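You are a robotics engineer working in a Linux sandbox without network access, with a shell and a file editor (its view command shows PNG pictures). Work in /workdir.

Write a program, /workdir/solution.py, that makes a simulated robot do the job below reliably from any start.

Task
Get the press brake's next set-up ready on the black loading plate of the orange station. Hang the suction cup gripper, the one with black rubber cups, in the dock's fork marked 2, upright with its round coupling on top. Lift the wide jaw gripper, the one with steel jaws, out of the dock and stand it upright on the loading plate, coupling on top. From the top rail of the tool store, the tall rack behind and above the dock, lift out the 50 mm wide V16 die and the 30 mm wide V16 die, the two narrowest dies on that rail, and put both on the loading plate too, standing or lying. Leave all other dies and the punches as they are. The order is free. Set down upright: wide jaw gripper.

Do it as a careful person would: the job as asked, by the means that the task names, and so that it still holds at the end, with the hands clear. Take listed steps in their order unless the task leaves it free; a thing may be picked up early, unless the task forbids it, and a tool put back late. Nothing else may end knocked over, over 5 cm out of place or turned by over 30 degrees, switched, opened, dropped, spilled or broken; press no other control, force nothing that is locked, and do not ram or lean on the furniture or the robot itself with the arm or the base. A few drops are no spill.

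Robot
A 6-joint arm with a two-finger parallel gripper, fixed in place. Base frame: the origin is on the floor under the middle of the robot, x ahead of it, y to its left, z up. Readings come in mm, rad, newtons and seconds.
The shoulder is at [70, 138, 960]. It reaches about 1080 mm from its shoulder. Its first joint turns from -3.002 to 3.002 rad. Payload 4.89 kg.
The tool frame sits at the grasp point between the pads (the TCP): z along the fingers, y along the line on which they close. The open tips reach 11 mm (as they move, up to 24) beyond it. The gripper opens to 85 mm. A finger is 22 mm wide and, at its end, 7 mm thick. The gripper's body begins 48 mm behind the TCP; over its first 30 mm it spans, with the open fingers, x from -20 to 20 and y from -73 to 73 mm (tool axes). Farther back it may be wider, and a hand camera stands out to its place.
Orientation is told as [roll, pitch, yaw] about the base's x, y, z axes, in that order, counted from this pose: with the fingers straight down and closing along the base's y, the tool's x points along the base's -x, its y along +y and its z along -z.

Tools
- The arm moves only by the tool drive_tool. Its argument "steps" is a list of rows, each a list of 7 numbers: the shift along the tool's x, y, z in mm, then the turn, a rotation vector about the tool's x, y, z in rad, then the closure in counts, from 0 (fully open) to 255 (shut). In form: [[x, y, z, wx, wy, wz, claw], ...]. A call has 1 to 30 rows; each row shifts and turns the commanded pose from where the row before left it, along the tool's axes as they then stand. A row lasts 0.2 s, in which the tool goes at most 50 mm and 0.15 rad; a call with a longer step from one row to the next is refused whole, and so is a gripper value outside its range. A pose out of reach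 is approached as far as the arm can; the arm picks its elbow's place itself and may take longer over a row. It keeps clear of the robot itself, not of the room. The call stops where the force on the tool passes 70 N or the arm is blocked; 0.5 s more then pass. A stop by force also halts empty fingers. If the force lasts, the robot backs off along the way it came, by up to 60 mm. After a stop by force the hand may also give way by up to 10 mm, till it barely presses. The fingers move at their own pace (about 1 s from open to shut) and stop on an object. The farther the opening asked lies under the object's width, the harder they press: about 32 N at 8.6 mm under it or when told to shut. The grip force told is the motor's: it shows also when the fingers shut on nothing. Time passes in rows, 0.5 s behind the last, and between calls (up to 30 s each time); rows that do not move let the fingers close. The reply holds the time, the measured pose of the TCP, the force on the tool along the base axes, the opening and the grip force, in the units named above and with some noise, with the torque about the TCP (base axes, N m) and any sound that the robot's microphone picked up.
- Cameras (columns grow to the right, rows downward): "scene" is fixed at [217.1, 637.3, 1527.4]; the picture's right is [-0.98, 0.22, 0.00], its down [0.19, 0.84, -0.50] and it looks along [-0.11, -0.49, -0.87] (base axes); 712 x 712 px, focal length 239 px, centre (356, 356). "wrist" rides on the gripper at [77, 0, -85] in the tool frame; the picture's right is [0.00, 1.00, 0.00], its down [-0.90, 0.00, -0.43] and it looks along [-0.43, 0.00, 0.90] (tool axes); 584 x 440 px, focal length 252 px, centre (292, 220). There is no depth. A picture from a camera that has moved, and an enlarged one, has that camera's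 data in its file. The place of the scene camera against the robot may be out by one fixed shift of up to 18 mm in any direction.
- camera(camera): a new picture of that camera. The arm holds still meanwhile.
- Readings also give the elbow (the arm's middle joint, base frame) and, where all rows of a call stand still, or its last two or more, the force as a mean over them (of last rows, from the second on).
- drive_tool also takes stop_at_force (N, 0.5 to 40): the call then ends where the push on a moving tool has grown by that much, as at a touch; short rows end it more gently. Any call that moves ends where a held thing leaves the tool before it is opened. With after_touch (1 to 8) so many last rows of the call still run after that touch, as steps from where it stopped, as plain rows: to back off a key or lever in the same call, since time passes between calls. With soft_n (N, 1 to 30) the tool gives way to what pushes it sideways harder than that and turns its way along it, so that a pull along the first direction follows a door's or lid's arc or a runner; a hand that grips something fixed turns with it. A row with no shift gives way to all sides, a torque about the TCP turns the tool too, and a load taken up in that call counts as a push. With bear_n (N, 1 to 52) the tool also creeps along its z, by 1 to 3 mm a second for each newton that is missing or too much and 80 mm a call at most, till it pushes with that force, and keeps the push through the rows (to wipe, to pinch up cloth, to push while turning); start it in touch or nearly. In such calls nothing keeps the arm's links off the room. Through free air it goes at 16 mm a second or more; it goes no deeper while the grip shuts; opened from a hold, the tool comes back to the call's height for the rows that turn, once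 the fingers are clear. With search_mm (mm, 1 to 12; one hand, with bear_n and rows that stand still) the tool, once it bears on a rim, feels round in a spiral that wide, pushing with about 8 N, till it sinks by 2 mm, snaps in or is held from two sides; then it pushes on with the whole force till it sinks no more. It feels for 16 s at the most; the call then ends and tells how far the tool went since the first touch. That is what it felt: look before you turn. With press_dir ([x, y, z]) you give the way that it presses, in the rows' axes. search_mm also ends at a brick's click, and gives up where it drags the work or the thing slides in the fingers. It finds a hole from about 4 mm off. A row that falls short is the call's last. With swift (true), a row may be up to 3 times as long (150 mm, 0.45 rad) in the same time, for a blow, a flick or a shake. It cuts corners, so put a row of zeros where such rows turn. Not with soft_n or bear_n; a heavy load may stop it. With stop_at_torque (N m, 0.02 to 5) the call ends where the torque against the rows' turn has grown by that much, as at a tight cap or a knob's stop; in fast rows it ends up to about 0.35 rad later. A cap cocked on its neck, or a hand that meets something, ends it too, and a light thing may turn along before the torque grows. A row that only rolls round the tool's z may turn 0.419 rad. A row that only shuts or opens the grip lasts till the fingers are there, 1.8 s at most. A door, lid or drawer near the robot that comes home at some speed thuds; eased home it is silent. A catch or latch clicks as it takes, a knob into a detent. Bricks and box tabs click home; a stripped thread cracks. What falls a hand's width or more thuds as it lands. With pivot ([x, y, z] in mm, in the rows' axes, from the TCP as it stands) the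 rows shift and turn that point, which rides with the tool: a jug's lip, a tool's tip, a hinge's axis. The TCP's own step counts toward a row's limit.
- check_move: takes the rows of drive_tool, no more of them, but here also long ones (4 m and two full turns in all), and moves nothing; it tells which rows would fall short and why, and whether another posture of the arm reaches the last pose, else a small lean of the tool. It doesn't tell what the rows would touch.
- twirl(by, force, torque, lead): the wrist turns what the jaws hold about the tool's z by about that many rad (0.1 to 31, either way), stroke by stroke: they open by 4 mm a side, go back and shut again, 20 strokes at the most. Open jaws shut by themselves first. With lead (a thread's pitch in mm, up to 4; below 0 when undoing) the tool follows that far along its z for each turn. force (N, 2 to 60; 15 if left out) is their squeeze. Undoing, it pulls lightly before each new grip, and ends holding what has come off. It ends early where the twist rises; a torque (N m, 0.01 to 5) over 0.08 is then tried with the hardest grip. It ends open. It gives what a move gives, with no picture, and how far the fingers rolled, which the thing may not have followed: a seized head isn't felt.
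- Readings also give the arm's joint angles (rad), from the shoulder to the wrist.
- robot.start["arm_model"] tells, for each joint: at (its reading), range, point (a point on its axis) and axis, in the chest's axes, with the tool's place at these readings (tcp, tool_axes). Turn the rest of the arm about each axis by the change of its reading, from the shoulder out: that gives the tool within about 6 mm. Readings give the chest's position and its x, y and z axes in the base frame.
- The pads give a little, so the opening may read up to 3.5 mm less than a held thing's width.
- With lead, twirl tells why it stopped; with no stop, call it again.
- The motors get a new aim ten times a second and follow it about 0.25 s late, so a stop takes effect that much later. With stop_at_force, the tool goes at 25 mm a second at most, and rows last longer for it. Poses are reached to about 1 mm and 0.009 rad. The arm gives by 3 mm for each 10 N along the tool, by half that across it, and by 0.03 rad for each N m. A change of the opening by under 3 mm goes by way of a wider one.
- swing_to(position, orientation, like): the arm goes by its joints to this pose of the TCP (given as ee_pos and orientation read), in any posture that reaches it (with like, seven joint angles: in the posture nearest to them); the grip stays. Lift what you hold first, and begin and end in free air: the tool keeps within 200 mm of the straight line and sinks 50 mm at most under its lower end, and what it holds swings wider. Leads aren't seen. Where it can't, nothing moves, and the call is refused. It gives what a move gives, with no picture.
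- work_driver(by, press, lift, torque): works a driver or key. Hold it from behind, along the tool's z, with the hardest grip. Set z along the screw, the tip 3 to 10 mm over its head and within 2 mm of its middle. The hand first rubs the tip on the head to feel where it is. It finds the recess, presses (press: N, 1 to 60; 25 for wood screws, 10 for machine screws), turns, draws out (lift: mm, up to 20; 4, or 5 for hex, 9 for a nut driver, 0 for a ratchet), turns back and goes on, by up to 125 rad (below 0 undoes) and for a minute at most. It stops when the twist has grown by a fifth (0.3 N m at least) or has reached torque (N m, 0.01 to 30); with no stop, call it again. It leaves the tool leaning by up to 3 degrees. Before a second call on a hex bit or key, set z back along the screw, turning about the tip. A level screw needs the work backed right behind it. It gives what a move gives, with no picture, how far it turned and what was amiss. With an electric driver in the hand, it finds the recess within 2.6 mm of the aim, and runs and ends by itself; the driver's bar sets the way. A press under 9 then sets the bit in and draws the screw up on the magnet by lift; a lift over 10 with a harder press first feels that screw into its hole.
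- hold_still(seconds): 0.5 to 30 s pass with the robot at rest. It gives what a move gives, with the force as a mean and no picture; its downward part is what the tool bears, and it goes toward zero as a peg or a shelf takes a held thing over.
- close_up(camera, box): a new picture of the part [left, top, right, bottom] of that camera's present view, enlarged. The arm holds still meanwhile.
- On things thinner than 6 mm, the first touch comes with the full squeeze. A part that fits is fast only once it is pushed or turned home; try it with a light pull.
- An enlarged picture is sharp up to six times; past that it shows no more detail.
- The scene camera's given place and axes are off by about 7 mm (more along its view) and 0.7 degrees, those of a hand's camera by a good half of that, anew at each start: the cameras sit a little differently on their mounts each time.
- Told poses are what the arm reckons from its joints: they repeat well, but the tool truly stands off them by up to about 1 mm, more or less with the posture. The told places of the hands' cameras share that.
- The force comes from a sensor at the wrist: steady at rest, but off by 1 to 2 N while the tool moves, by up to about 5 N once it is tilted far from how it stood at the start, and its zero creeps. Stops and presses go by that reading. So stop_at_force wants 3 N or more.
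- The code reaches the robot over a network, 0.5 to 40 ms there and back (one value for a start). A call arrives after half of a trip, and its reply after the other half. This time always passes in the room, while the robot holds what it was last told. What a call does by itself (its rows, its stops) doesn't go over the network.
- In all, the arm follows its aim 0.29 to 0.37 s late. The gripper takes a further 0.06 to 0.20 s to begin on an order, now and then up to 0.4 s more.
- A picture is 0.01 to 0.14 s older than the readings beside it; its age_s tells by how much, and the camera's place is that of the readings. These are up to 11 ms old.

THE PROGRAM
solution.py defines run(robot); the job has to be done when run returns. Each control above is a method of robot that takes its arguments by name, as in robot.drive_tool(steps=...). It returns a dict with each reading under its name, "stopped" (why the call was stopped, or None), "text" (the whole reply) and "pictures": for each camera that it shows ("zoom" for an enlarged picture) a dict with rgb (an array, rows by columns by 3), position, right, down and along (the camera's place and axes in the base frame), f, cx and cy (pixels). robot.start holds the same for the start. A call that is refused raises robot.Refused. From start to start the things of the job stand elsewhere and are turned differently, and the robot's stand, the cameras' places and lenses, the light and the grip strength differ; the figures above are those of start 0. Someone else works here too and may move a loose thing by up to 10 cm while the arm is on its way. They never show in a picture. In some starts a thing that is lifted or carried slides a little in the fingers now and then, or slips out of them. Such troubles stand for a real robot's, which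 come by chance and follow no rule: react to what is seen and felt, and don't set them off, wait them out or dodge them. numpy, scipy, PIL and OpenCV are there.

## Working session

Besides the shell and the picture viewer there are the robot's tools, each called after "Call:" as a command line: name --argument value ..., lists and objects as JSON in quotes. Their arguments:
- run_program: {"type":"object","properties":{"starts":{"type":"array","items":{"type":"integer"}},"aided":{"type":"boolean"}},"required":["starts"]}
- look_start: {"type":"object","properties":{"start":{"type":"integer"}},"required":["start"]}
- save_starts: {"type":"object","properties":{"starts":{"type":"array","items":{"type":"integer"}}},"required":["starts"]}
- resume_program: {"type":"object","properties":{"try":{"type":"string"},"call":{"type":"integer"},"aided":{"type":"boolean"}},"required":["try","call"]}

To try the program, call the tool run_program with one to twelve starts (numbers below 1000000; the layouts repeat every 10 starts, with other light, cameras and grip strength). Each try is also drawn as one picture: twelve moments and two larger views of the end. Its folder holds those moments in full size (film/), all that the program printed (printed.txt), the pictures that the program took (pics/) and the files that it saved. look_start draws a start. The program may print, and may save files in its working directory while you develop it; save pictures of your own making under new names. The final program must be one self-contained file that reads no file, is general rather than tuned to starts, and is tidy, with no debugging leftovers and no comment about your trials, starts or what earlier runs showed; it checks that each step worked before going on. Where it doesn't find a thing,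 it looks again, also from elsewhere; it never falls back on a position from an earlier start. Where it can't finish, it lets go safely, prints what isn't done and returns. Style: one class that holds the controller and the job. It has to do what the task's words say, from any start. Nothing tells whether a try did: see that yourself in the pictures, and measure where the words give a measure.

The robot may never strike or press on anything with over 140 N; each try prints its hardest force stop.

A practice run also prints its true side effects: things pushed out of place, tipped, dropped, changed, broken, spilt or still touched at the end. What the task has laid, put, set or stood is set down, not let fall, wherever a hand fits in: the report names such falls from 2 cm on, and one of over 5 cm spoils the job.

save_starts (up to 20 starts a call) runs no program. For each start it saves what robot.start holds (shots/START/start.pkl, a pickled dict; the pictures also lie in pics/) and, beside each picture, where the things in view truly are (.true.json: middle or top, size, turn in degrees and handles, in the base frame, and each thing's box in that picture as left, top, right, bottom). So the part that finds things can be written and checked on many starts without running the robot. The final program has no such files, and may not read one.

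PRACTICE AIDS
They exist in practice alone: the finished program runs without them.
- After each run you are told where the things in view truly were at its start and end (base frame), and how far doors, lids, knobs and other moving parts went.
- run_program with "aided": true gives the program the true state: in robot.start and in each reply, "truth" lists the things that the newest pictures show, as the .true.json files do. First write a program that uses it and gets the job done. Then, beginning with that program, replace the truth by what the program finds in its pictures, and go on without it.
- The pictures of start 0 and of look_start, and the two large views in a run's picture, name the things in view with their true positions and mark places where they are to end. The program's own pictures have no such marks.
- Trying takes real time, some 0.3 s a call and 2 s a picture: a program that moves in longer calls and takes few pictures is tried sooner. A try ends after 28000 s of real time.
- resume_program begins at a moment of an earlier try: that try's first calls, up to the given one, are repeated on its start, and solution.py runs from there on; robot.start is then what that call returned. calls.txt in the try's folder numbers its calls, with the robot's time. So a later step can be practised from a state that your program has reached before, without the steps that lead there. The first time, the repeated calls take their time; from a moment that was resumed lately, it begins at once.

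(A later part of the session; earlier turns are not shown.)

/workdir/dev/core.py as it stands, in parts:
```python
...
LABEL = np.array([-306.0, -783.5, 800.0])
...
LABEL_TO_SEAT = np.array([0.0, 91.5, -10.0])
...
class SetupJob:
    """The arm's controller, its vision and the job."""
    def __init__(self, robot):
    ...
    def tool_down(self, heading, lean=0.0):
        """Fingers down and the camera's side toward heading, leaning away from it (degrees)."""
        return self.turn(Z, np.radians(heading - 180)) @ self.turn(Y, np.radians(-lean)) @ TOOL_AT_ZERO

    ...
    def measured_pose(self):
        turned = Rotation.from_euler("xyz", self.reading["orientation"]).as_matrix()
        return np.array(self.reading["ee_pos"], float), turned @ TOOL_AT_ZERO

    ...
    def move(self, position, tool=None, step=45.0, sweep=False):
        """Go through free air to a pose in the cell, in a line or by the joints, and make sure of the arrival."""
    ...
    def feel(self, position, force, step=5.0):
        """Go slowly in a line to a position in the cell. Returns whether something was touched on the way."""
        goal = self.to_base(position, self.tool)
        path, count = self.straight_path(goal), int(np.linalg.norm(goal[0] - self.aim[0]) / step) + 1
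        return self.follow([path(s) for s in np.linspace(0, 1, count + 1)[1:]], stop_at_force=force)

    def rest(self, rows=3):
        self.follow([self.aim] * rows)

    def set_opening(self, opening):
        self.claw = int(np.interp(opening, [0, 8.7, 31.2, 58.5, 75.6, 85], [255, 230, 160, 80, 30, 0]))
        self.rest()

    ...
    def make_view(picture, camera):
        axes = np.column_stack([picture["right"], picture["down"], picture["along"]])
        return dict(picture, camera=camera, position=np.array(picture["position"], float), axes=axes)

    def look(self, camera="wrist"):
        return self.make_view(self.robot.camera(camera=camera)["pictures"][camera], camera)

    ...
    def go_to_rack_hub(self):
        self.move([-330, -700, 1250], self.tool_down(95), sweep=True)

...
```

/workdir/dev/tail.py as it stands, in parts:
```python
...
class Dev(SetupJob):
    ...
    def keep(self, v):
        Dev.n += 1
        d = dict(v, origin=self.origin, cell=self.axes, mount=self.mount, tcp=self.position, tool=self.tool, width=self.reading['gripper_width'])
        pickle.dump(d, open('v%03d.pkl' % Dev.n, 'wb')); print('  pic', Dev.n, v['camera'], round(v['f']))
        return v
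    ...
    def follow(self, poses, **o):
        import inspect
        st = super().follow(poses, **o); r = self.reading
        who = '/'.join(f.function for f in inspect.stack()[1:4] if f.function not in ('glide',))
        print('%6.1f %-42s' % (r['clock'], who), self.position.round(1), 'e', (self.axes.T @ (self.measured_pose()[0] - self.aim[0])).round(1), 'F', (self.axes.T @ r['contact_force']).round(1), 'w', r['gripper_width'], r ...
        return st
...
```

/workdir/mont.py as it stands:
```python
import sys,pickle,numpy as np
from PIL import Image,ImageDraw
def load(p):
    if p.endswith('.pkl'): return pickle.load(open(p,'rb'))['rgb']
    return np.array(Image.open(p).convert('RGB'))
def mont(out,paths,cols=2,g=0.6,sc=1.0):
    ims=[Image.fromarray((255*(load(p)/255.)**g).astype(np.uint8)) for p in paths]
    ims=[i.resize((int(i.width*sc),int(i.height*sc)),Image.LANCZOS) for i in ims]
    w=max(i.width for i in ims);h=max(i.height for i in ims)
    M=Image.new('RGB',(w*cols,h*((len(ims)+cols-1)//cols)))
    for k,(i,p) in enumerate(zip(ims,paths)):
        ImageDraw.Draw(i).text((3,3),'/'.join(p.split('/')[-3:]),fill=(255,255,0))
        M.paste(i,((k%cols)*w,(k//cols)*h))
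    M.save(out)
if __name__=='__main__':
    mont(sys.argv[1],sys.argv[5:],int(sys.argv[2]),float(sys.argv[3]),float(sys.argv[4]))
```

```bash
cd /workdir; ls runs/018_start30 runs/018_start30/film runs/018_start30/pics | head -120; tail -50 runs/018_start30/printed.txt | cut -c1-220
```

```text
runs/018_start30:
calls.txt
film
film.png
pics
printed.txt
solution.py
v001.pkl
v002.pkl
v003.pkl
v004.pkl
v005.pkl
v006.pkl
v007.pkl
v008.pkl
v009.pkl
v010.pkl
v011.pkl
v012.pkl
v013.pkl
v014.pkl
v015.pkl
v016.pkl
v017.pkl
v018.pkl
v019.pkl
v020.pkl
v021.pkl
v022.pkl

runs/018_start30/film:
00_0s.png
01_21s.png
02_34s.png
03_53s.png
04_71s.png
05_91s.png
06_102s.png
07_123s.png
08_150s.png
09_185s.png
10_210s.png
11_243s.png

runs/018_start30/pics:
000_scene.json
000_scene.png
000_wrist.json
000_wrist.png
003_zoom.json
003_zoom.png
005_zoom.json
005_zoom.png
008_zoom.json
008_zoom.png
010_zoom.json
010_zoom.png
013_zoom.json
013_zoom.png
017_zoom.json
017_zoom.png
019_zoom.json
019_zoom.png
024_zoom.json
024_zoom.png
028_zoom.json
028_zoom.png
032_zoom.json
032_zoom.png
037_zoom.json
037_zoom.png
048_zoom.json
048_zoom.png
059_zoom.json
059_zoom.png
072_zoom.json
072_zoom.png
081_zoom.json
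081_zoom.png
089_wrist.json
089_wrist.png
096_wrist.json
096_wrist.png
104_zoom.json
104_zoom.png
110_zoom.json
110_zoom.png
131_zoom.json
131_zoom.png
139_wrist.json
139_wrist.png
146_wrist.json
146_wrist.png
 204.8 feel/slide_die/fetch_die                   [ -398.3 -1039.6  1382.4] e [-2.9 -2.2 -1.1] F [3.  0.3 0. ] w 75.2  
 206.8 move/slide_die                             [ -412.9 -1020.5  1381.4] e [-2.9 -2.1 -1. ] F [ 3.7 -0.2 -1.2] w 75.2  
 208.4 move/slide_die                             [ -410.5 -1019.1  1382.1] e [-0.5 -0.6 -0.3] F [ 3.5 -0.1  0.2] w 75.2  
 210.2 move/slide_die                             [-410.5 -969.6 1381.7] e [-0.  -0.5 -0.4] F [3.3 0.1 0.3] w 75.2  
 212.1 rest/set_opening/fetch_die                 [-410.5 -969.6 1381.7] e [-0.  -0.5 -0.4] F [ 3.5  0.1 -0.1] w 85.1  
 214.5 move/measure_die                           [-356.8 -900.1 1460.3] e [-0.2 -0.1  0.3] F [ 3.3 -0.1 -0.1] w 85.1  
  pic 20 wrist 322
    dies [[-412.5, -364.5], [-327.9, -229.6], [-224.5, -200.0]]
 216.1 rest/set_opening/fetch_die                 [-356.8 -900.1 1460.3] e [-0.2 -0.1  0.3] F [3.4 0.1 0.3] w 59.1  
 218.1 move/fetch_die                             [-388.4 -990.9 1420.1] e [ 0.1 -0.4  0.1] F [3.  0.7 0.1] w 59.1  
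 220.3 feel/fetch_die/run                         [ -388.5 -1030.3  1419.5] e [ 0.   0.1 -0.5] F [ 3.3  0.8 -0.6] w 59.1  
 221.9 rest/set_opening/fetch_die                 [ -387.9 -1030.3  1419.5] e [ 0.6  0.1 -0.5] F [3.3 1.  0.2] w 49.9  
 224.4 feel/fetch_die/run                         [ -388.4 -1031.3  1458.6] e [ 0.1 -0.9 -1.4] F [  3.1   0.6 -15.5] w 49.9  
 226.8 move/fetch_die                             [-388.5 -901.  1459. ] e [-0. -1. -1.] F [  2.8  -0.1 -15. ] w 49.9  
  pic 21 wrist 252
 230.6 move/go_to_rack_hub                        [-329.5 -700.2 1250.1] e [ 0.5 -0.2  0.1] F [  0.1  -0.8 -15.5] w 49.9  
 236.7 move/fetch_die                             [ -46.7  -23.9 1050.8] e [1.3 0.1 0.8] F [ -0.1  -1.1 -16. ] w 49.9  
 238.4 move/fetch_die                             [ -48.7  -23.5 1049.9] e [-0.7  0.5 -0.1] F [  0.7  -0.3 -16. ] w 49.9  
 240.6 move/fetch_die                             [-47.9 -23.5 876.9] e [0.1 0.5 1.9] F [  1.1   1.3 -10.5] w 49.9  
 242.2 move/fetch_die                             [-47.8 -23.6 874.7] e [ 0.2  0.4 -0.3] F [-0.1  2.5 -9.5] w 49.9  
  pic 22 wrist 252
 243.3 feel/set_down/fetch_die                    [-47.8 -24.6 871.4] e [0. 0. 0.] F [  0.4  -0.1 -14.5] w 49.9 stopped in row 3: the force on the tool changed by as much as was asked; the commanded pose now lies on the 
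    set down [ 0.21 -0.58 47.8 ]
Traceback (most recent call last):
  File "solution.py", line 689, in run
    job.run()
    ~~~~~~~^^
  File "solution.py", line 656, in run
    self.fetch_die(50.0, (-48.0, -24.0))
    ~~~~~~~~~~~~~~^^^^^^^^^^^^^^^^^^^^^^
  File "solution.py", line 643, in fetch_die
    self.set_down(np.array([*spot, PLATE_Z + 3 + self.tip_reach(width)]))
    ~~~~~~~~~~~~~^^^^^^^^^^^^^^^^^^^^^^^^^^^^^^^^^^^^^^^^^^^^^^^^^^^^^^^^
  File "solution.py", line 499, in set_down
    raise RuntimeError("the held thing met something on its way down")
RuntimeError: the held thing met something on its way down

clock: 243.3
ee_pos: [150.8, 556.3, 872.8]
orientation: [0.0, 0.007, 2.356]
contact_force: [0.4, 0.2, -14.5]
wrist_torque: [0.07, 0.09, 0.02]
gripper_width: 49.9
grip_force: 23.7
joint angles: [1.173, 0.342, 0.0, 1.904, 2.243, 1.578, -1.183]
elbow: [109.1, 134.0, 1359.9]
joints allow a turn about the tool's z of: [4.189, -1.745]
chest position: [0.1, 0.0, 959.9]
chest axes: [[1.0, 0.0, -0.0001], [0.0, 1.0, -0.0003], [0.0001, 0.0003, 1.0]]
stopped in row 3: the force on the tool changed by as much as was asked; the commanded pose now lies on the row's line, as far along as the tool got
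```

```bash
cd /workdir; python3 mont.py v/a.png 3 0.6 0.8 runs/018_start30/v017.pkl runs/018_start30/v021.pkl runs/018_start30/v022.pkl runs/018_start39/v017.pkl runs/018_start39/v021.pkl runs/018_start39/v022.pkl; grep -n "pic " runs/018_start39/printed.txt | tail -14
```

```text
74:  pic 14 wrist 252
79:  pic 15 wrist 252
87:  pic 16 wrist 553
92:  pic 17 wrist 318
111:  pic 18 wrist 318
119:  pic 19 wrist 252
124:  pic 20 wrist 252
132:  pic 21 wrist 553
134:  pic 22 wrist 530
139:  pic 23 wrist 780
153:  pic 24 wrist 780
165:  pic 25 wrist 521
174:  pic 26 wrist 814
177:  pic 27 wrist 252
```

View /workdir/v/a.png

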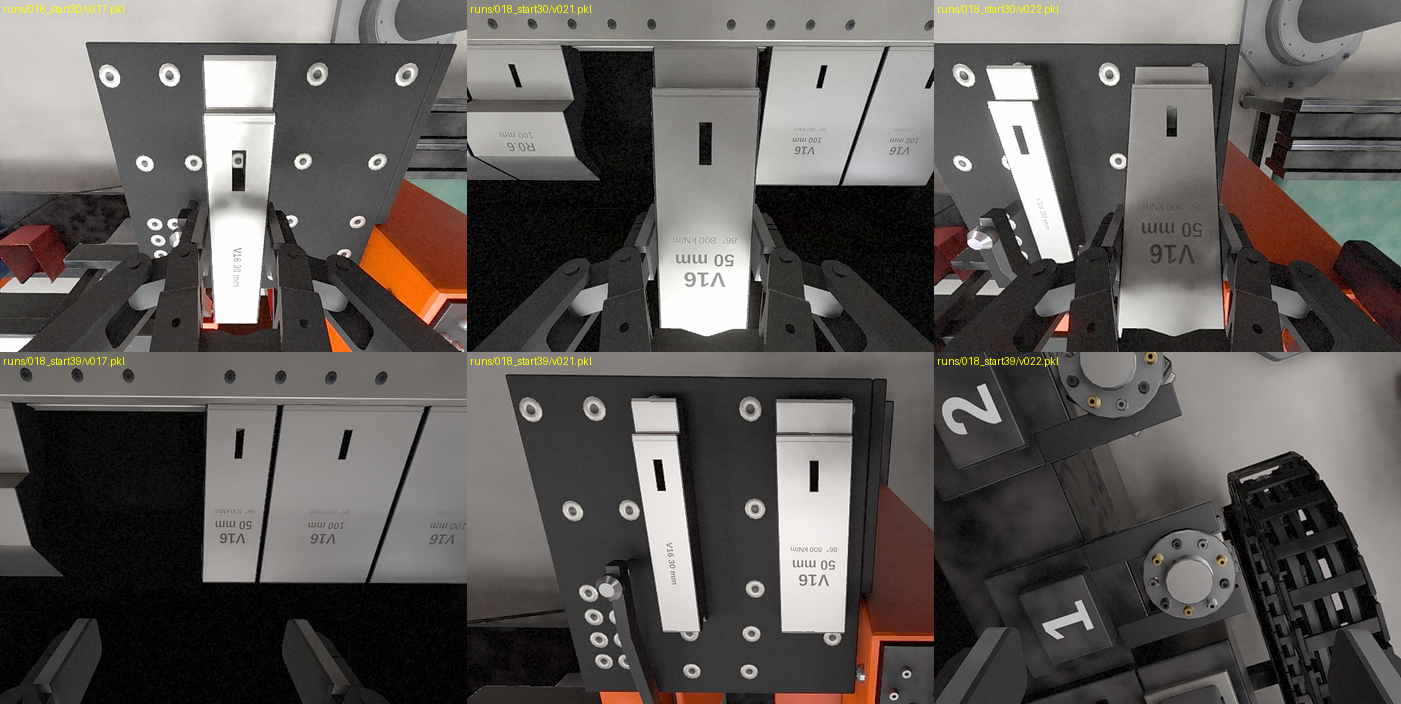

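View /workdir/runs/018_start30/film.png

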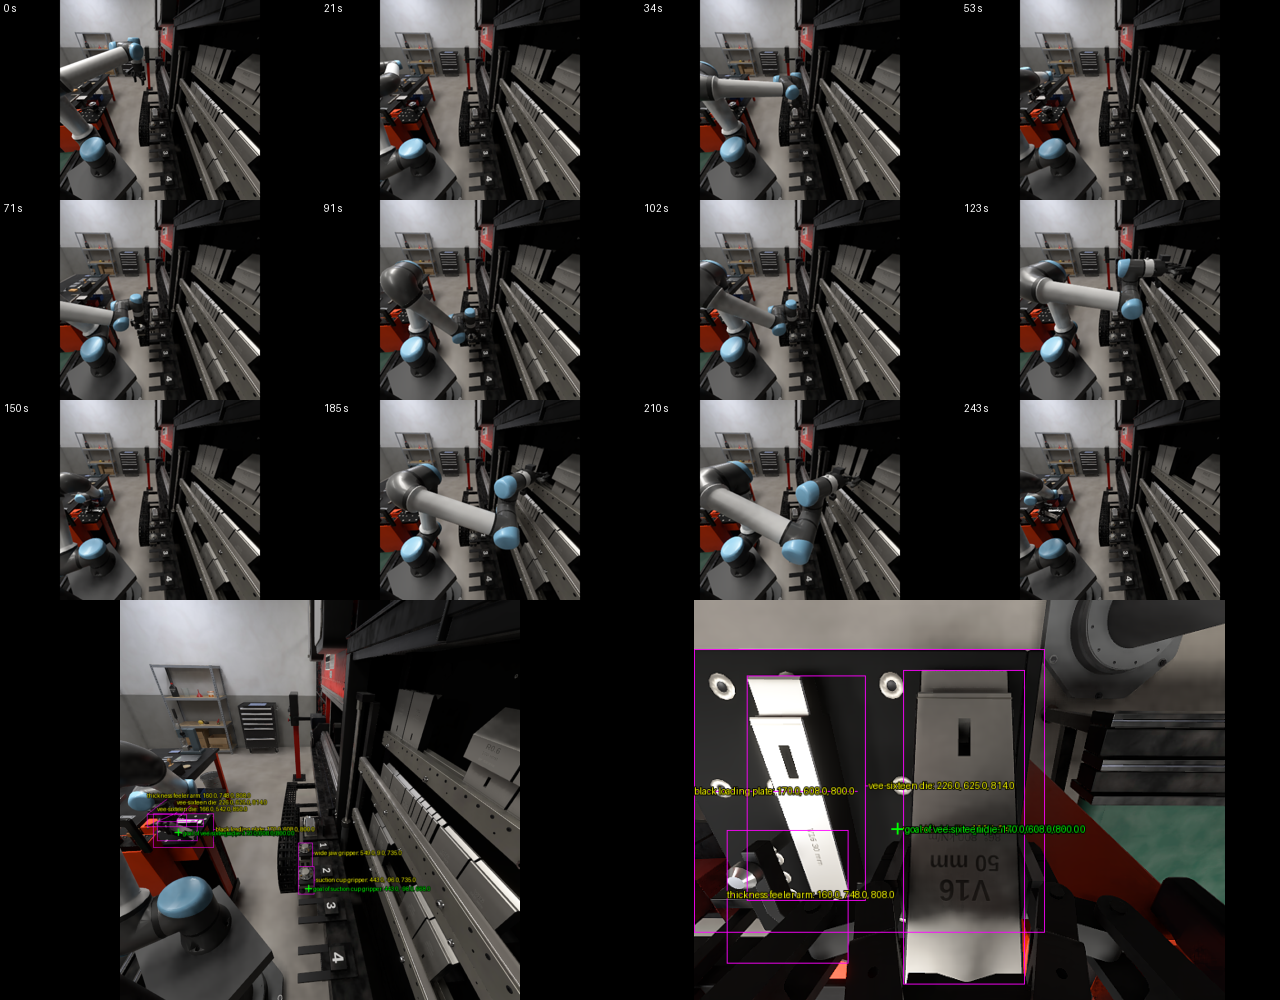

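```bash
cd /workdir; tail -42 runs/018_start31/printed.txt | cut -c1-260; tail -8 runs/018_start31/calls.txt | cut -c1-700
```

```text
    coupling 0.78 [ 71.4 -48.  922. ]
  42.8 move/hang_suction_gripper                  [  71.2  -48.  1021.7] e [-0.2 -0.  -0.3] F [0. 0. 0.] w 85.2  
  44.1 rest/set_opening/grip_coupling             [  71.1  -47.9 1021.8] e [-0.3  0.1 -0.2] F [0.1 0.1 0. ] w 85.2  
  45.8 move/grip_coupling                         [ 71.2 -47.9 981.8] e [-0.2  0.1 -0.2] F [ 0.3 -0.4  0. ] w 85.2  
  pic 9 wrist 595
    coupling 0.83 [ 71.9 -48.  922. ]
  47.6 move/grip_coupling                         [ 71.7 -47.6 957.3] e [-0.2  0.4  0.3] F [ 0.2 -0.1  0.4] w 85.2  
  50.1 feel/grip_coupling/hang_suction_gripper    [ 71.4 -47.8 917.2] e [-0.5  0.2  0.9] F [ 0.3 -0.2  0. ] w 85.2  
  51.9 rest/set_opening/grip_coupling             [ 71.8 -48.7 916.6] e [-0.1 -0.7  0.3] F [ 1.  -2.7  0.1] w 67.7  
  53.8 feel/hang_suction_gripper/run              [ 71.6 -48.5 941.6] e [-0.2  0.2 -0. ] F [-0.2 -0.1 -9. ] w 67.7  
  56.7 move/rise                                  [  71.1  -48.4 1020.7] e [0. 0. 0.] F [-0.1 -0.5 -0.5] w 0.0 stopped in row 6: the held thing left the tool; the commanded pose is now the measured one 
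Traceback (most recent call last):
  File "solution.py", line 689, in run
    job.run()
    ~~~~~~~^^
  File "solution.py", line 654, in run
    self.hang_suction_gripper()
    ~~~~~~~~~~~~~~~~~~~~~~~~~^^
  File "solution.py", line 524, in hang_suction_gripper
    self.rise(1020)
    ~~~~~~~~~^^^^^^
  File "solution.py", line 191, in rise
    self.move([*self.position[:2], height])
    ~~~~~~~~~^^^^^^^^^^^^^^^^^^^^^^^^^^^^^^
  File "solution.py", line 164, in move
    raise RuntimeError(f"a move was stopped: {self.reading['stopped']}")
RuntimeError: a move was stopped: stopped in row 6: the held thing left the tool; the commanded pose is now the measured one

clock: 56.7
ee_pos: [618.4, 262.9, 1020.7]
orientation: [0.0, 0.002, 1.051]
contact_force: [-0.1, -0.5, -0.5]
wrist_torque: [0.05, -0.02, 0.01]
gripper_width: 0.0
grip_force: 26.4
joint angles: [0.222, 0.298, 0.0, 1.541, 1.836, 1.571, -0.829]
elbow: [179.9, 34.0, 1365.9]
joints allow a turn about the tool's z of: [3.84, -2.094]
chest position: [-0.1, 0.0, 960.0]
chest axes: [[1.0, 0.0, 0.0], [0.0, 1.0, 0.0], [0.0, 0.0, 1.0]]
heard: thud, thud
stopped in row 6: the held thing left the tool; the commanded pose is now the measured one
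20 44.1 s drive_tool
21 45.8 s drive_tool
22 45.9 s close_up
23 47.6 s drive_tool
24 50.1 s drive_tool
25 51.9 s drive_tool
26 53.8 s drive_tool
27 56.7 s drive_tool
```

View /workdir/runs/018_start31/film.png

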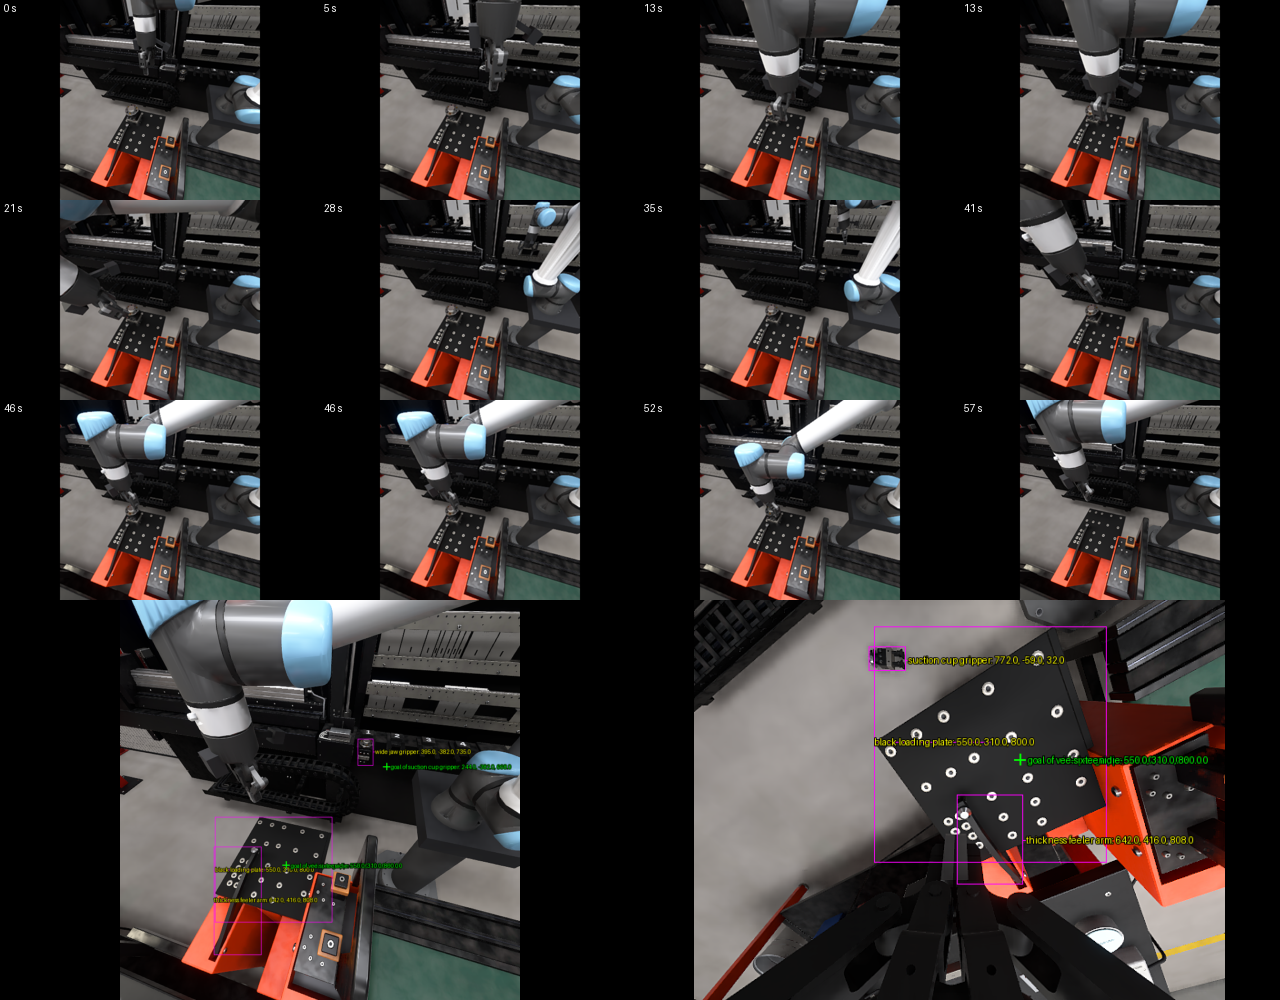

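```bash
cd /workdir; tail -52 runs/018_start38/printed.txt | head -34 | cut -c1-160;  python3 mont.py v/a.png 3 0.6 0.8 runs/018_start38/v016.pkl runs/018_start38/v021.pkl runs/018_start38/v022.pkl runs/018_start39/v014.pkl runs/018_start39/v019.pkl runs/018_start39/v020.pkl
```

```text
 200.8 feel/slide_die/fetch_die                   [ -396.3 -1034.8  1383. ] e [-2.3 -3.4 -1.1] F [-2.9 -2.  -1.3] w 74.9  
 202.9 move/slide_die                             [ -410.2 -1017.1  1381.5] e [-2.2 -3.6 -1.5] F [-2.2 -1.9 -0.8] w 74.9  
 204.6 move/slide_die                             [ -408.8 -1013.3  1383. ] e [-0.7  0.3  0. ] F [-2.4 -2.1 -1. ] w 74.9  
 206.4 move/slide_die                             [-409.  -962.9 1383.1] e [-0.2  0.3  0.1] F [-2.9 -2.2 -0.9] w 74.9  
 208.1 rest/set_opening/fetch_die                 [-409.  -962.9 1383.1] e [-0.2  0.3  0.1] F [-2.9 -2.2 -1.1] w 84.6  
 210.5 move/measure_die                           [-356.5 -899.4 1459.8] e [-0.8  0.6 -0.2] F [-1.6 -2.6 -0.1] w 84.6  
  pic 20 wrist 336
    dies [[-398.0, -350.4], [-327.1, -229.2], [-224.1, -200.0]]
 212.2 rest/set_opening/fetch_die                 [-356.6 -899.5 1459.8] e [-0.9  0.5 -0.2] F [-1.3 -2.3  0. ] w 58.9  
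 214.3 move/fetch_die                             [-374.4 -990.  1419.6] e [-0.2  0.5 -0.4] F [-1.3 -2.4 -0.2] w 58.9  
 216.7 feel/fetch_die/run                         [ -374.5 -1029.3  1420. ] e [-0.4  1.1  0. ] F [-1.5 -1.8 -0.6] w 58.9  
 218.4 rest/set_opening/fetch_die                 [ -374.4 -1029.3  1419.9] e [-0.2  1.1 -0.1] F [-1.4 -2.4  0.5] w 49.9  
 221.7 feel/fetch_die/run                         [ -374.6 -1030.2  1459.3] e [-0.4  0.2 -0.7] F [ -1.5  -2.2 -16.2] w 49.9  
 224.3 move/fetch_die                             [-374.4 -899.2 1458.9] e [-0.2  0.8 -1.1] F [ -2.1  -2.2 -15.7] w 49.9  
  pic 21 wrist 252
 228.6 move/go_to_rack_hub                        [-331.  -699.4 1250. ] e [-1.   0.6  0. ] F [  1.   -0.7 -14.6] w 49.9  
 234.8 move/fetch_die                             [ -48.2  -22.2 1050.2] e [-0.2  1.8  0.2] F [ -0.1  -0.6 -14.4] w 49.9  
 237.4 move/fetch_die                             [ -48.2  -25.3 1048.8] e [-0.2 -1.3 -1.2] F [  0.1  -0.6 -15.8] w 49.9  
 239.0 move/fetch_die                             [ -48.   -24.5 1050.2] e [ 0.  -0.5  0.2] F [  0.4  -0.3 -14.7] w 49.9  
 241.3 move/fetch_die                             [-47.8 -23.3 878.5] e [0.2 0.7 3.5] F [ 0.   3.  -5.2] w 49.9  
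 242.9 move/fetch_die                             [-48.4 -26.2 873.1] e [-0.4 -2.2 -1.9] F [  0.6  -3.2 -10.4] w 49.9  
 244.6 move/fetch_die                             [-48.  -24.8 874. ] e [-0.  -0.8 -1. ] F [ -0.6  -5.2 -11.1] w 49.9  
  pic 22 wrist 252
 246.0 feel/set_down/fetch_die                    [-47.7 -22.4 864.3] e [0. 0. 0.] F [ -0.   -0.3 -11.8] w 49.9 stopped in row 4: the force on the tool changed 
    set down [ 0.32  1.64 40.76]
Traceback (most recent call last):
  File "solution.py", line 689, in run
    job.run()
    ~~~~~~~^^
  File "solution.py", line 656, in run
    self.fetch_die(50.0, (-48.0, -24.0))
    ~~~~~~~~~~~~~~^^^^^^^^^^^^^^^^^^^^^^
  File "solution.py", line 643, in fetch_die
    self.set_down(np.array([*spot, PLATE_Z + 3 + self.tip_reach(width)]))
```

View /workdir/v/a.png

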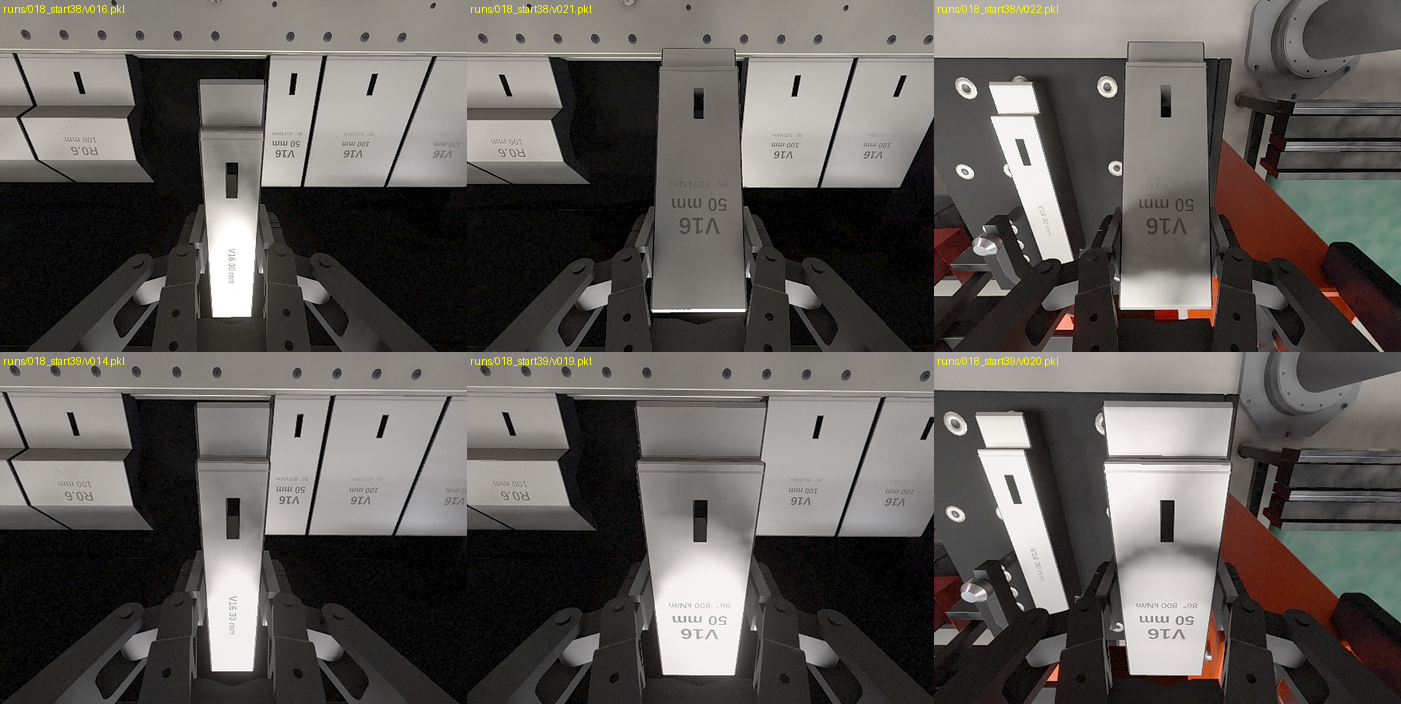

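```bash
cd /workdir; cat > mkres.py <<'EOF'
"""mkres.py RUN VNUM script : builds solution.py for a resume experiment"""
import sys,pickle,json,numpy as np
run,v,script=sys.argv[1:4]
d=pickle.load(open(f'runs/{run}/v{int(v):03d}.pkl','rb'))
L=json.load(open(f'runs/{run}/pics/000_wrist.json'))
tool=d['cell']@d['tool']; tcp=d['origin']+d['cell']@d['tcp']
state=dict(origin=d['origin'].tolist(),axes=d['cell'].tolist(),mount=d['mount'].tolist(),f=L['f'],cx=L['cx'],cy=L['cy'])
src=open('dev/core.py').read()+open('dev/tail.py').read()+f'''
STATE={state!r}
def resumed(robot,claw):
    j=Dev.__new__(Dev); j.robot=robot; j.reading=robot.start
    pic=robot.camera(camera='wrist')['pictures']['wrist']
    class R: pass
    r=R(); r.start=dict(robot.start,pictures=dict(wrist=pic))
    SetupJob.__init__(j,r); j.robot=robot
    j.origin,j.axes,j.mount=[np.array(STATE[k]) for k in ('origin','axes','mount')]
    j.claw=claw; j.seat=LABEL+LABEL_TO_SEAT
    return j
'''+open(script).read()+'''
def run(robot):
    try:
        experiment(robot)
    except Exception:
        print(traceback.format_exc())
'''
open('solution.py','w').write(src)
EOF
cat runs/018_start30/pics/000_wrist.json | head -30; sed -n 128,148p runs/018_start30/calls.txt; for s in 30 31 32 33 35 37 38 39; do grep -h grip_force runs/018_start$s/printed.txt; done
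python3 - <<'EOF'
import re
s=open('/workdir/dev/tail.py').read()
s=s.replace("""'w', r['gripper_width'], r['stopped'] or '', {k: v for k, v in r.items() if 'sound' in k} or '')""","""'T', (self.axes.T @ r['wrist_torque']).round(2), 'w', r['gripper_width'], r['grip_force'], (r['stopped'] or '')[:60], r.get('heard', ''))""")
open('/workdir/dev/tail.py','w').write(s)
EOF
```

```text
{"position": [432.4, 102.2, 1313.2], "right": [0.0004, 1.0, 0.0041], "down": [0.9037, -0.0022, 0.4282], "along": [0.4282, 0.0035, -0.9037], "f": 251.6, "cx": 292.0, "cy": 220.0, "age_s": 0.045}grip_force: 23.7
grip_force: 26.4
grip_force: 0.1
grip_force: 0.0
grip_force: 0.1
grip_force: 0.1
grip_force: 27.0
```

```bash
cd /workdir; wc -l runs/018_start30/calls.txt; tail -24 runs/018_start30/calls.txt
```

```text
118 runs/018_start30/calls.txt
95 194.5 s drive_tool
96 199.2 s drive_tool
97 203.8 s drive_tool
98 204.8 s drive_tool
99 206.8 s drive_tool
100 208.4 s drive_tool
101 210.2 s drive_tool
102 212.1 s drive_tool
103 214.5 s drive_tool
104 214.5 s close_up
105 216.1 s drive_tool
106 218.1 s drive_tool
107 220.3 s drive_tool
108 221.9 s drive_tool
109 224.4 s drive_tool
110 226.8 s drive_tool
111 226.8 s camera
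112 230.6 s drive_tool
113 236.7 s drive_tool
114 238.4 s drive_tool
115 240.6 s drive_tool
116 242.2 s drive_tool
117 242.2 s camera
118 243.3 s drive_tool
```

```bash
cd /workdir; cat > dev/x1.py <<'EOF'
def experiment(robot):
    j=resumed(robot,255)
    print(robot.start['text'])
    j.look()
    p=j.position
    for dz in (8,20,39):
        j.feel([p[0],p[1],1420+dz],35); j.look()
    j.move([p[0],p[1]+20,1460],step=30); j.look()
    j.move([p[0],-900,1460],step=30); j.look()
    j.robot.hold_still(seconds=5); j.look()
    j.go_to_rack_hub(); j.look()
EOF
python3 mkres.py 018_start30 20 dev/x1.py
```

```text
(no output)
```

Call:
resume_program --try "018_start30" --call 108 --aided true

```text
start 30: the program ran to its end; ended at 242 s after 17 calls; force stops 0; side effects: top die is still touched; picture: runs/019_start30/film.png
truly, at the start (base frame, mm): suction cup gripper middle [244.0, 607.0, 867.0], turned -162.0 degrees; second gripper fork top [443.0, -98.0, 668.0], turned -135.0 degrees; wide jaw gripper middle [549.0, 9.0, 735.0], turned -135.0 degrees; black loading plate top [170.0, 608.0, 800.0], turned -135.0 degrees; vee-sixteen die middle [654.0, -379.0, 1415.0], turned -135.0 degrees; vee-sixteen die middle [611.0, -421.0, 1415.0], turned -135.0 degrees
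truly, at the end (base frame, mm): suction cup gripper middle [443.0, -96.0, 735.0], turned 135.0 degrees; second gripper fork top [443.0, -98.0, 668.0], turned -135.0 degrees; wide jaw gripper middle [549.0, 9.0, 735.0], turned -135.0 degrees; vee-sixteen die middle [414.0, -107.0, 1228.0], turned -130.0 degrees; vee-sixteen die middle [226.0, 625.0, 814.0], turned 45.0 degrees; vee-twenty die middle [654.0, -378.0, 1151.0], turned -135.0 degrees; vee-twenty die middle [709.0, -323.0, 1151.0], turned -135.0 degrees; vee-twenty die middle [630.0, -403.0, 1151.0], turned -135.0 degrees; vee-twenty die middle [612.0, -421.0, 1151.0], turned -135.0 degrees; vee-twenty die middle [590.0, -442.0, 1151.0], turned -135.0 degrees; vee-twenty die middle [573.0, -460.0, 1151.0], turned -135.0 degrees; vee-sixteen die middle [709.0, -324.0, 1415.0], turned -135.0 degrees; vee-twenty die middle [782.0, -250.0, 1151.0], turned -135.0 degrees; vee-twenty die middle [557.0, -476.0, 1151.0], turned -135.0 degrees; vee-sixteen die middle [781.0, -251.0, 1415.0], turned -135.0 degrees; tool lift middle [385.0, -516.0, 1129.0], slid to -0.0 (shut 0.0, open 420.0)
truly, parts that move: thickness feeler arm turns from 0 (shut) to 40 (open) degrees: -0 at the start, -0 to -0 on the way, -0 at the end; tool lift slides from 0 (shut) to 420 (open) mm: -0 at the start, -0 to -0 on the way, -0 at the end
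clock: 221.9
ee_pos: [623.8, -394.4, 1420.9]
orientation: [-0.038, -1.571, -0.742]
contact_force: [1.6, 3.0, 0.2]
mean force: [1.9, 3.46, 0.24]
wrist_torque: [-0.08, -0.01, -0.43]
gripper_width: 49.9
grip_force: 23.7
joint angles: [-0.82, 0.103, 0.0, 1.625, 3.299, 1.531, 0.0]
elbow: [95.1, -27.0, 1383.1]
joints allow a turn about the tool's z of: [2.967, -2.967]
chest position: [0.0, -0.2, 959.9]
chest axes: [[1.0, 0.0, 0.0], [0.0, 1.0, 0.0], [0.0, 0.0, 1.0]]
  pic 1 wrist 252
 223.0 feel/experiment/run                        [ -389.  -1031.4  1424.9] e [-0.9 -0.9 -3.1] F [  2.8   1.  -15.5] T [ 0.24  0.08 -0.37] w 49.9 24.0  
  pic 2 wrist 252
 224.4 feel/experiment/run                        [ -388.6 -1031.2  1439.6] e [-0.5 -0.8 -0.4] F [  2.9   0.8 -15.7] T [ 0.19  0.13 -0.42] w 49.9 24.0  
  pic 3 wrist 252
 226.7 feel/experiment/run                        [ -388.5 -1030.9  1459. ] e [-0.4 -0.4 -0. ] F [  3.2   0.1 -15.1] T [ 0.3   0.08 -0.42] w 49.9 23.3  
  pic 4 wrist 252
 228.3 move/experiment                            [ -388.6 -1010.9  1460.1] e [-0.5 -0.5  0.1] F [  3.6  -0.1 -15.2] T [ 0.29  0.06 -0.49] w 49.9 24.3  
  pic 5 wrist 252
 230.5 move/experiment                            [-388.8 -900.3 1460.4] e [-0.7 -0.3  0.4] F [  3.3  -0.  -15.1] T [ 0.3   0.05 -0.43] w 49.9 23.9  
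  pic 6 wrist 252
  pic 7 wrist 252
 240.0 move/go_to_rack_hub                        [-329.  -700.2 1251.3] e [ 1.  -0.2  1.3] F [  0.6  -0.2 -16.5] T [-0.25  0.02 -0.01] w 49.9 23.4  
 241.6 move/go_to_rack_hub                        [-330.4 -699.8 1249.8] e [-0.4  0.2 -0.2] F [  0.1   0.2 -15.9] T [-0.28 -0.04  0.  ] w 49.9 24.3  
  pic 8 wrist 252
```

```bash
cd /workdir; python3 mont.py v/a.png 4 0.6 0.6 runs/019_start30/v00[1-8].pkl
```

```text
(no output)
```

View /workdir/v/a.png

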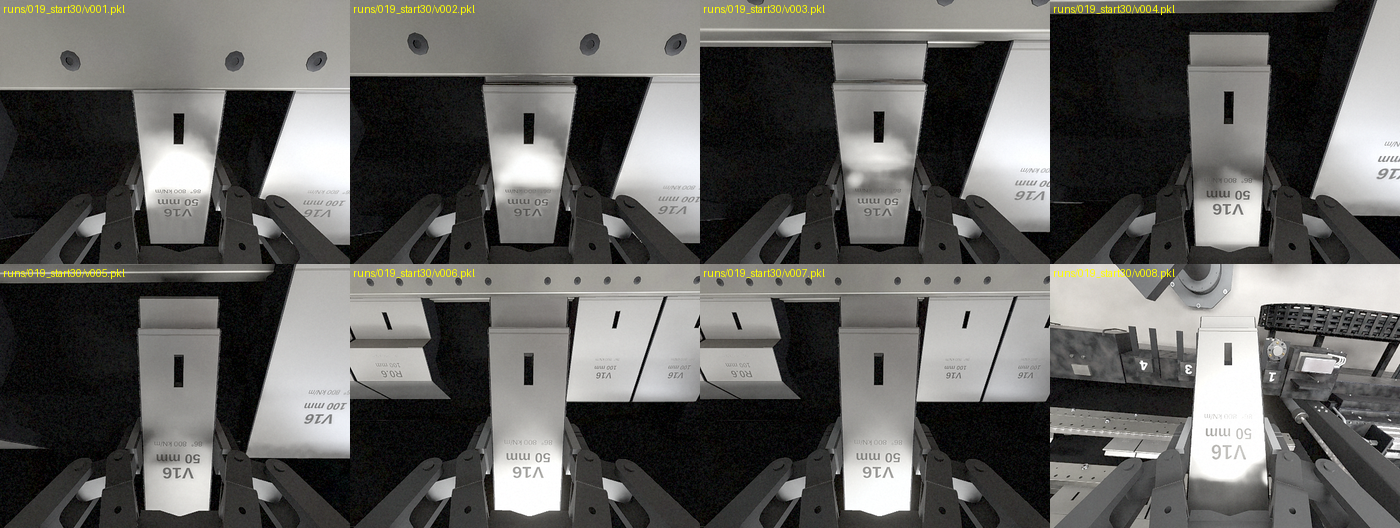

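```bash
cd /workdir; cat >> dev/tail.py <<'EOF'
def held(job, word='sixteen'):
    r = job.robot.camera(camera='wrist'); job.keep(job.make_view(r['pictures']['wrist'], 'wrist'))
    p, R = job.measured_pose()
    for t in r.get('truth', []):
        if word in t['name'] and 'centre' in t and np.linalg.norm(t['centre'] - p) < 90:
            print('   HELD', t['name'], t['size'], 'in tool', (R.T @ (t['centre'] - p)).round(1), 'yaw', t['yaw'], 'tilt', t['tilt'], {k: v for k, v in t.items() if k not in ('name', 'size', 'centre', 'yaw', 'tilt', 'box')})
EOF
cat > dev/x1.py <<'EOF'
def experiment(robot):
    j=resumed(robot,79)
    p=j.position
    j.feel([p[0],-1030.3-25,1417],4)
    j.feel([p[0],-1030.3-8,1417],10)
    j.set_opening(0); held(j)
    p=j.position
    j.feel([p[0],p[1],1457],35); held(j)
    j.move([p[0],-900,1460],step=30); held(j)
    j.go_to_rack_hub(); held(j)
    j.move([-48,-24, 1050], j.tool_down(270), sweep=True); held(j)
    j.move([-48,-24, 900]); j.rest(10)
    j.feel([-48,-24,815],5); held(j); j.set_opening(59); j.move([-48,-24, 900]); j.rest(10);  held(j)
EOF
python3 mkres.py 018_start30 20 dev/x1.py
```

```text
(no output)
```

Call:
resume_program --try "018_start30" --call 106 --aided true

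```text
start 30: the program ran to its end; ended at 257 s after 23 calls; force stops 0; side effects: none; picture: runs/020_start30/film.png
truly, at the start (base frame, mm): suction cup gripper middle [244.0, 607.0, 867.0], turned -162.0 degrees; second gripper fork top [443.0, -98.0, 668.0], turned -135.0 degrees; wide jaw gripper middle [549.0, 9.0, 735.0], turned -135.0 degrees; black loading plate top [170.0, 608.0, 800.0], turned -135.0 degrees; vee-sixteen die middle [654.0, -379.0, 1415.0], turned -135.0 degrees; vee-sixteen die middle [611.0, -421.0, 1415.0], turned -135.0 degrees
truly, at the end (base frame, mm): suction cup gripper middle [443.0, -96.0, 735.0], turned 135.0 degrees; second gripper fork top [443.0, -98.0, 668.0], turned -135.0 degrees; wide jaw gripper middle [549.0, 9.0, 735.0], turned -135.0 degrees; black loading plate top [170.0, 608.0, 800.0], turned -135.0 degrees; vee-sixteen die middle [162.0, 548.0, 814.0], turned 44.0 degrees; vee-sixteen die middle [226.0, 625.0, 814.0], turned 45.0 degrees; thickness feeler arm middle [160.0, 748.0, 808.0], turned to -0.0 degrees (shut 0.0, open 40.0)
truly, parts that move: thickness feeler arm turns from 0 (shut) to 40 (open) degrees: -0 at the start, -0 to -0 on the way, -0 at the end
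08 -0.42] w 49.9 23.6  
  pic 2 wrist 252
   HELD vee-sixteen die [50.0, 28.0, 160.0] in tool [18.1  0.4  5.3] yaw -135.0 tilt 27 {'foot_top_z': [1362.0, 1517.0]}
 229.2 move/experiment                            [-387.7 -901.8 1459.5] e [ 0.3 -1.8 -0.5] F [  3.2  -0.2 -15.2] T [ 0.15  0.08 -0.42] w 49.9 23.6  
 230.9 move/experiment                            [-388.2 -899.6 1460. ] e [-0.2  0.4 -0. ] F [  2.8  -0.1 -14.8] T [ 0.22  0.05 -0.4 ] w 49.9 24.0  
  pic 3 wrist 252
   HELD vee-sixteen die [50.0, 28.0, 160.0] in tool [18.4  0.9  4.9] yaw -135.0 tilt 26 {'foot_top_z': [1365.0, 1521.0]}
 234.9 move/go_to_rack_hub                        [-329.4 -699.5 1251.1] e [0.6 0.5 1.1] F [ -0.1  -0.8 -15.4] T [-0.11 -0.05  0.  ] w 49.9 24.0  
  pic 4 wrist 252
   HELD vee-sixteen die [50.0, 28.0, 160.0] in tool [17.7 -0.1  4.5] yaw -130.0 tilt 63 {'foot_top_z': [1200.0, 1296.0]}
 241.2 move/experiment                            [ -45.9  -22.8 1051.3] e [2.1 1.2 1.3] F [ -0.1   0.5 -16.9] T [ 0.18 -0.05 -0.01] w 49.9 23.2  
 242.9 move/experiment                            [ -47.5  -24.3 1050.7] e [ 0.5 -0.3  0.7] F [  0.    0.3 -15.6] T [ 0.23 -0.04  0.02] w 49.9 23.4  
  pic 5 wrist 252
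   HELD vee-sixteen die [50.0, 28.0, 160.0] in tool [18.3 -0.4  5. ] yaw 45.0 tilt 63 {'foot_top_z': [999.0, 1096.0]}
 245.1 move/experiment                            [-47.6 -23.9 901.1] e [0.4 0.1 1.1] F [  0.1  -0.2 -15.7] T [ 0.3  -0.    0.02] w 49.9 23.4  
 247.7 rest/experiment/run                        [-47.6 -23.9 901.1] e [0.4 0.1 1.1] F [  0.6  -0.3 -15.5] T [0.31 0.07 0.03] w 49.9 23.1  
 251.1 feel/experiment/run                        [-47.4 -24.1 844.2] e [0. 0. 0.] F [ -0.1  -0.5 -14.9] T [ 0.18  0.04 -0.04] w 49.9 23.7 stopped in row 14: the force on the tool changed by as much  
  pic 6 wrist 252
   HELD vee-sixteen die [50.0, 28.0, 160.0] in tool [18.5 -0.3  5.6] yaw 45.0 tilt 64 {'foot_top_z': [792.0, 888.0]}
 252.7 rest/set_opening/experiment                [-47.4 -24.1 844.3] e [0.  0.  0.1] F [ 0.2 -0.2 -0.1] T [0.07 0.03 0.02] w 59.6 0.0  
 254.5 move/experiment                            [-48.6 -23.9 900.3] e [-0.6  0.1  0.3] F [ 0.   0.  -1.1] T [-0.   -0.03 -0.01] w 59.6 0.1  
 257.1 rest/experiment/run                        [-48.6 -23.9 900.2] e [-0.6  0.1  0.2] F [ 0.1 -0.1 -1. ] T [ 0.04  0.02 -0.01] w 59.6 0.0  
  pic 7 wrist 252
   HELD vee-sixteen die [50.0, 28.0, 160.0] in tool [14.5 -2.7 87.6] yaw 44.0 tilt 90 {'foot_top_z': [800.0, 828.0]}
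```

```bash
cd /workdir; cut -c1-200 runs/020_start30/printed.txt | head -12; python3 mont.py v/a.png 4 0.6 0.6 runs/020_start30/v00[1-7].pkl
```

```text
 221.4 feel/experiment/run                        [ -388.9 -1055.4  1417.2] e [-0.4 -0.1  0.2] F [3.5 1.  0.5] T [ 0.14  0.1  -0.49] w 59.1 0.0  
 222.8 feel/experiment/run                        [ -388.2 -1038.8  1417.4] e [ 0.3 -0.5  0.4] F [3.  0.7 0.3] T [ 0.11  0.06 -0.41] w 59.1 0.1  
 224.4 rest/set_opening/experiment                [ -388.  -1038.9  1417.4] e [ 0.5 -0.6  0.4] F [2.8 0.1 0.2] T [-0.04  0.03 -0.5 ] w 49.9 23.7  
  pic 1 wrist 252
   HELD vee-sixteen die [50.0, 28.0, 160.0] in tool [3.8 0.3 2.8] yaw -135.0 tilt 0 {'foot_top_z': [1335.0, 1495.0]}
 226.8 feel/experiment/run                        [ -387.4 -1039.9  1456.7] e [ 0.6 -1.1 -0.3] F [  3.   -0.8 -14.5] T [ 0.22  0.08 -0.42] w 49.9 23.6  
  pic 2 wrist 252
   HELD vee-sixteen die [50.0, 28.0, 160.0] in tool [18.1  0.4  5.3] yaw -135.0 tilt 27 {'foot_top_z': [1362.0, 1517.0]}
 229.2 move/experiment                            [-387.7 -901.8 1459.5] e [ 0.3 -1.8 -0.5] F [  3.2  -0.2 -15.2] T [ 0.15  0.08 -0.42] w 49.9 23.6  
 230.9 move/experiment                            [-388.2 -899.6 1460. ] e [-0.2  0.4 -0. ] F [  2.8  -0.1 -14.8] T [ 0.22  0.05 -0.4 ] w 49.9 24.0  
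  pic 3 wrist 252
   HELD vee-sixteen die [50.0, 28.0, 160.0] in tool [18.4  0.9  4.9] yaw -135.0 tilt 26 {'foot_top_z': [1365.0, 1521.0]}
```

View /workdir/v/a.png

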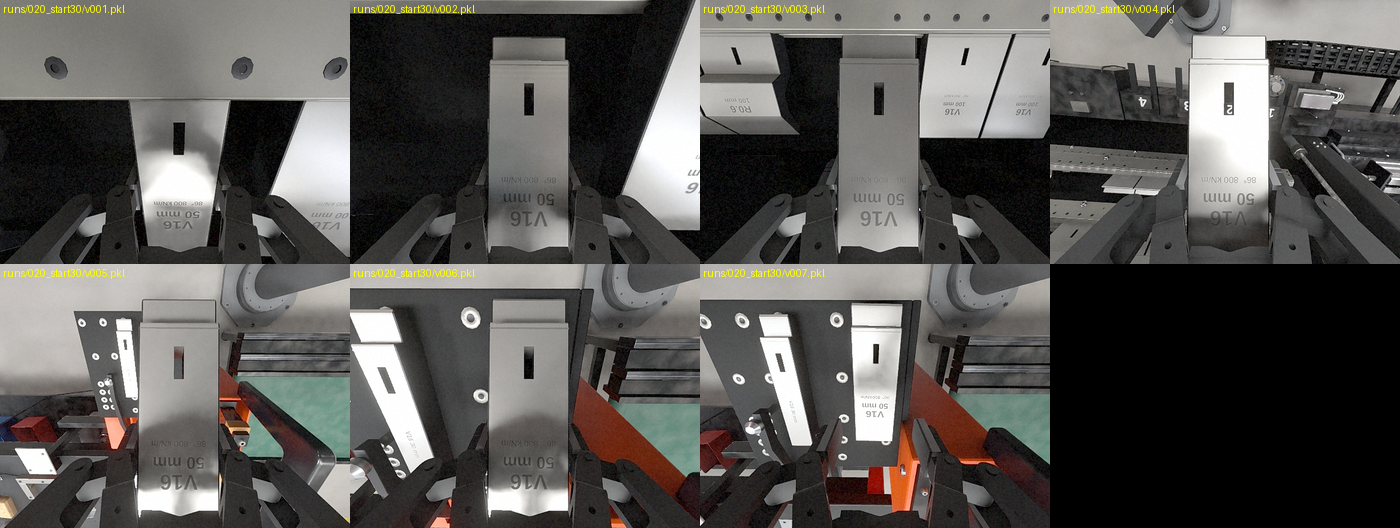

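```bash
cd /workdir; grep -h -A1 "w 49.9\|w 50" runs/018_start39/printed.txt runs/018_start32/printed.txt runs/018_start37/printed.txt | grep "feel/fetch_die" | cut -c1-150; cat > dev/x1.py <<'EOF'
def experiment(robot):
    j=resumed(robot,79)
    p=j.position
    j.feel([p[0],-1030.3-4,1417],4)
    j.set_opening(0); held(j)
    p=j.position
    j.feel([p[0],p[1],1425],35); j.rest(4)
    for z in (1432,1438,1444,1450,1457):
        j.feel([p[0],p[1],z],3,step=1.5); held(j)
    j.look('scene')
EOF
python3 mkres.py 018_start30 20 dev/x1.py
```

```text
 221.0 feel/fetch_die/run                         [ -386.1 -1029.3  1460.2] e [0.6 1.1 0.2] F [ -1.   -1.1 -17.3] w 50.0  
 266.0 feel/fetch_die/run                         [ -388.8 -1029.9  1459.8] e [ 0.5  0.5 -0.2] F [  7.5  -0.3 -17.5] w 50.0  
 341.2 feel/fetch_die/run                         [ -387.9 -1030.3  1459.8] e [-0.3  0.1 -0.2] F [  4.7   2.9 -12.3] w 49.9  
```

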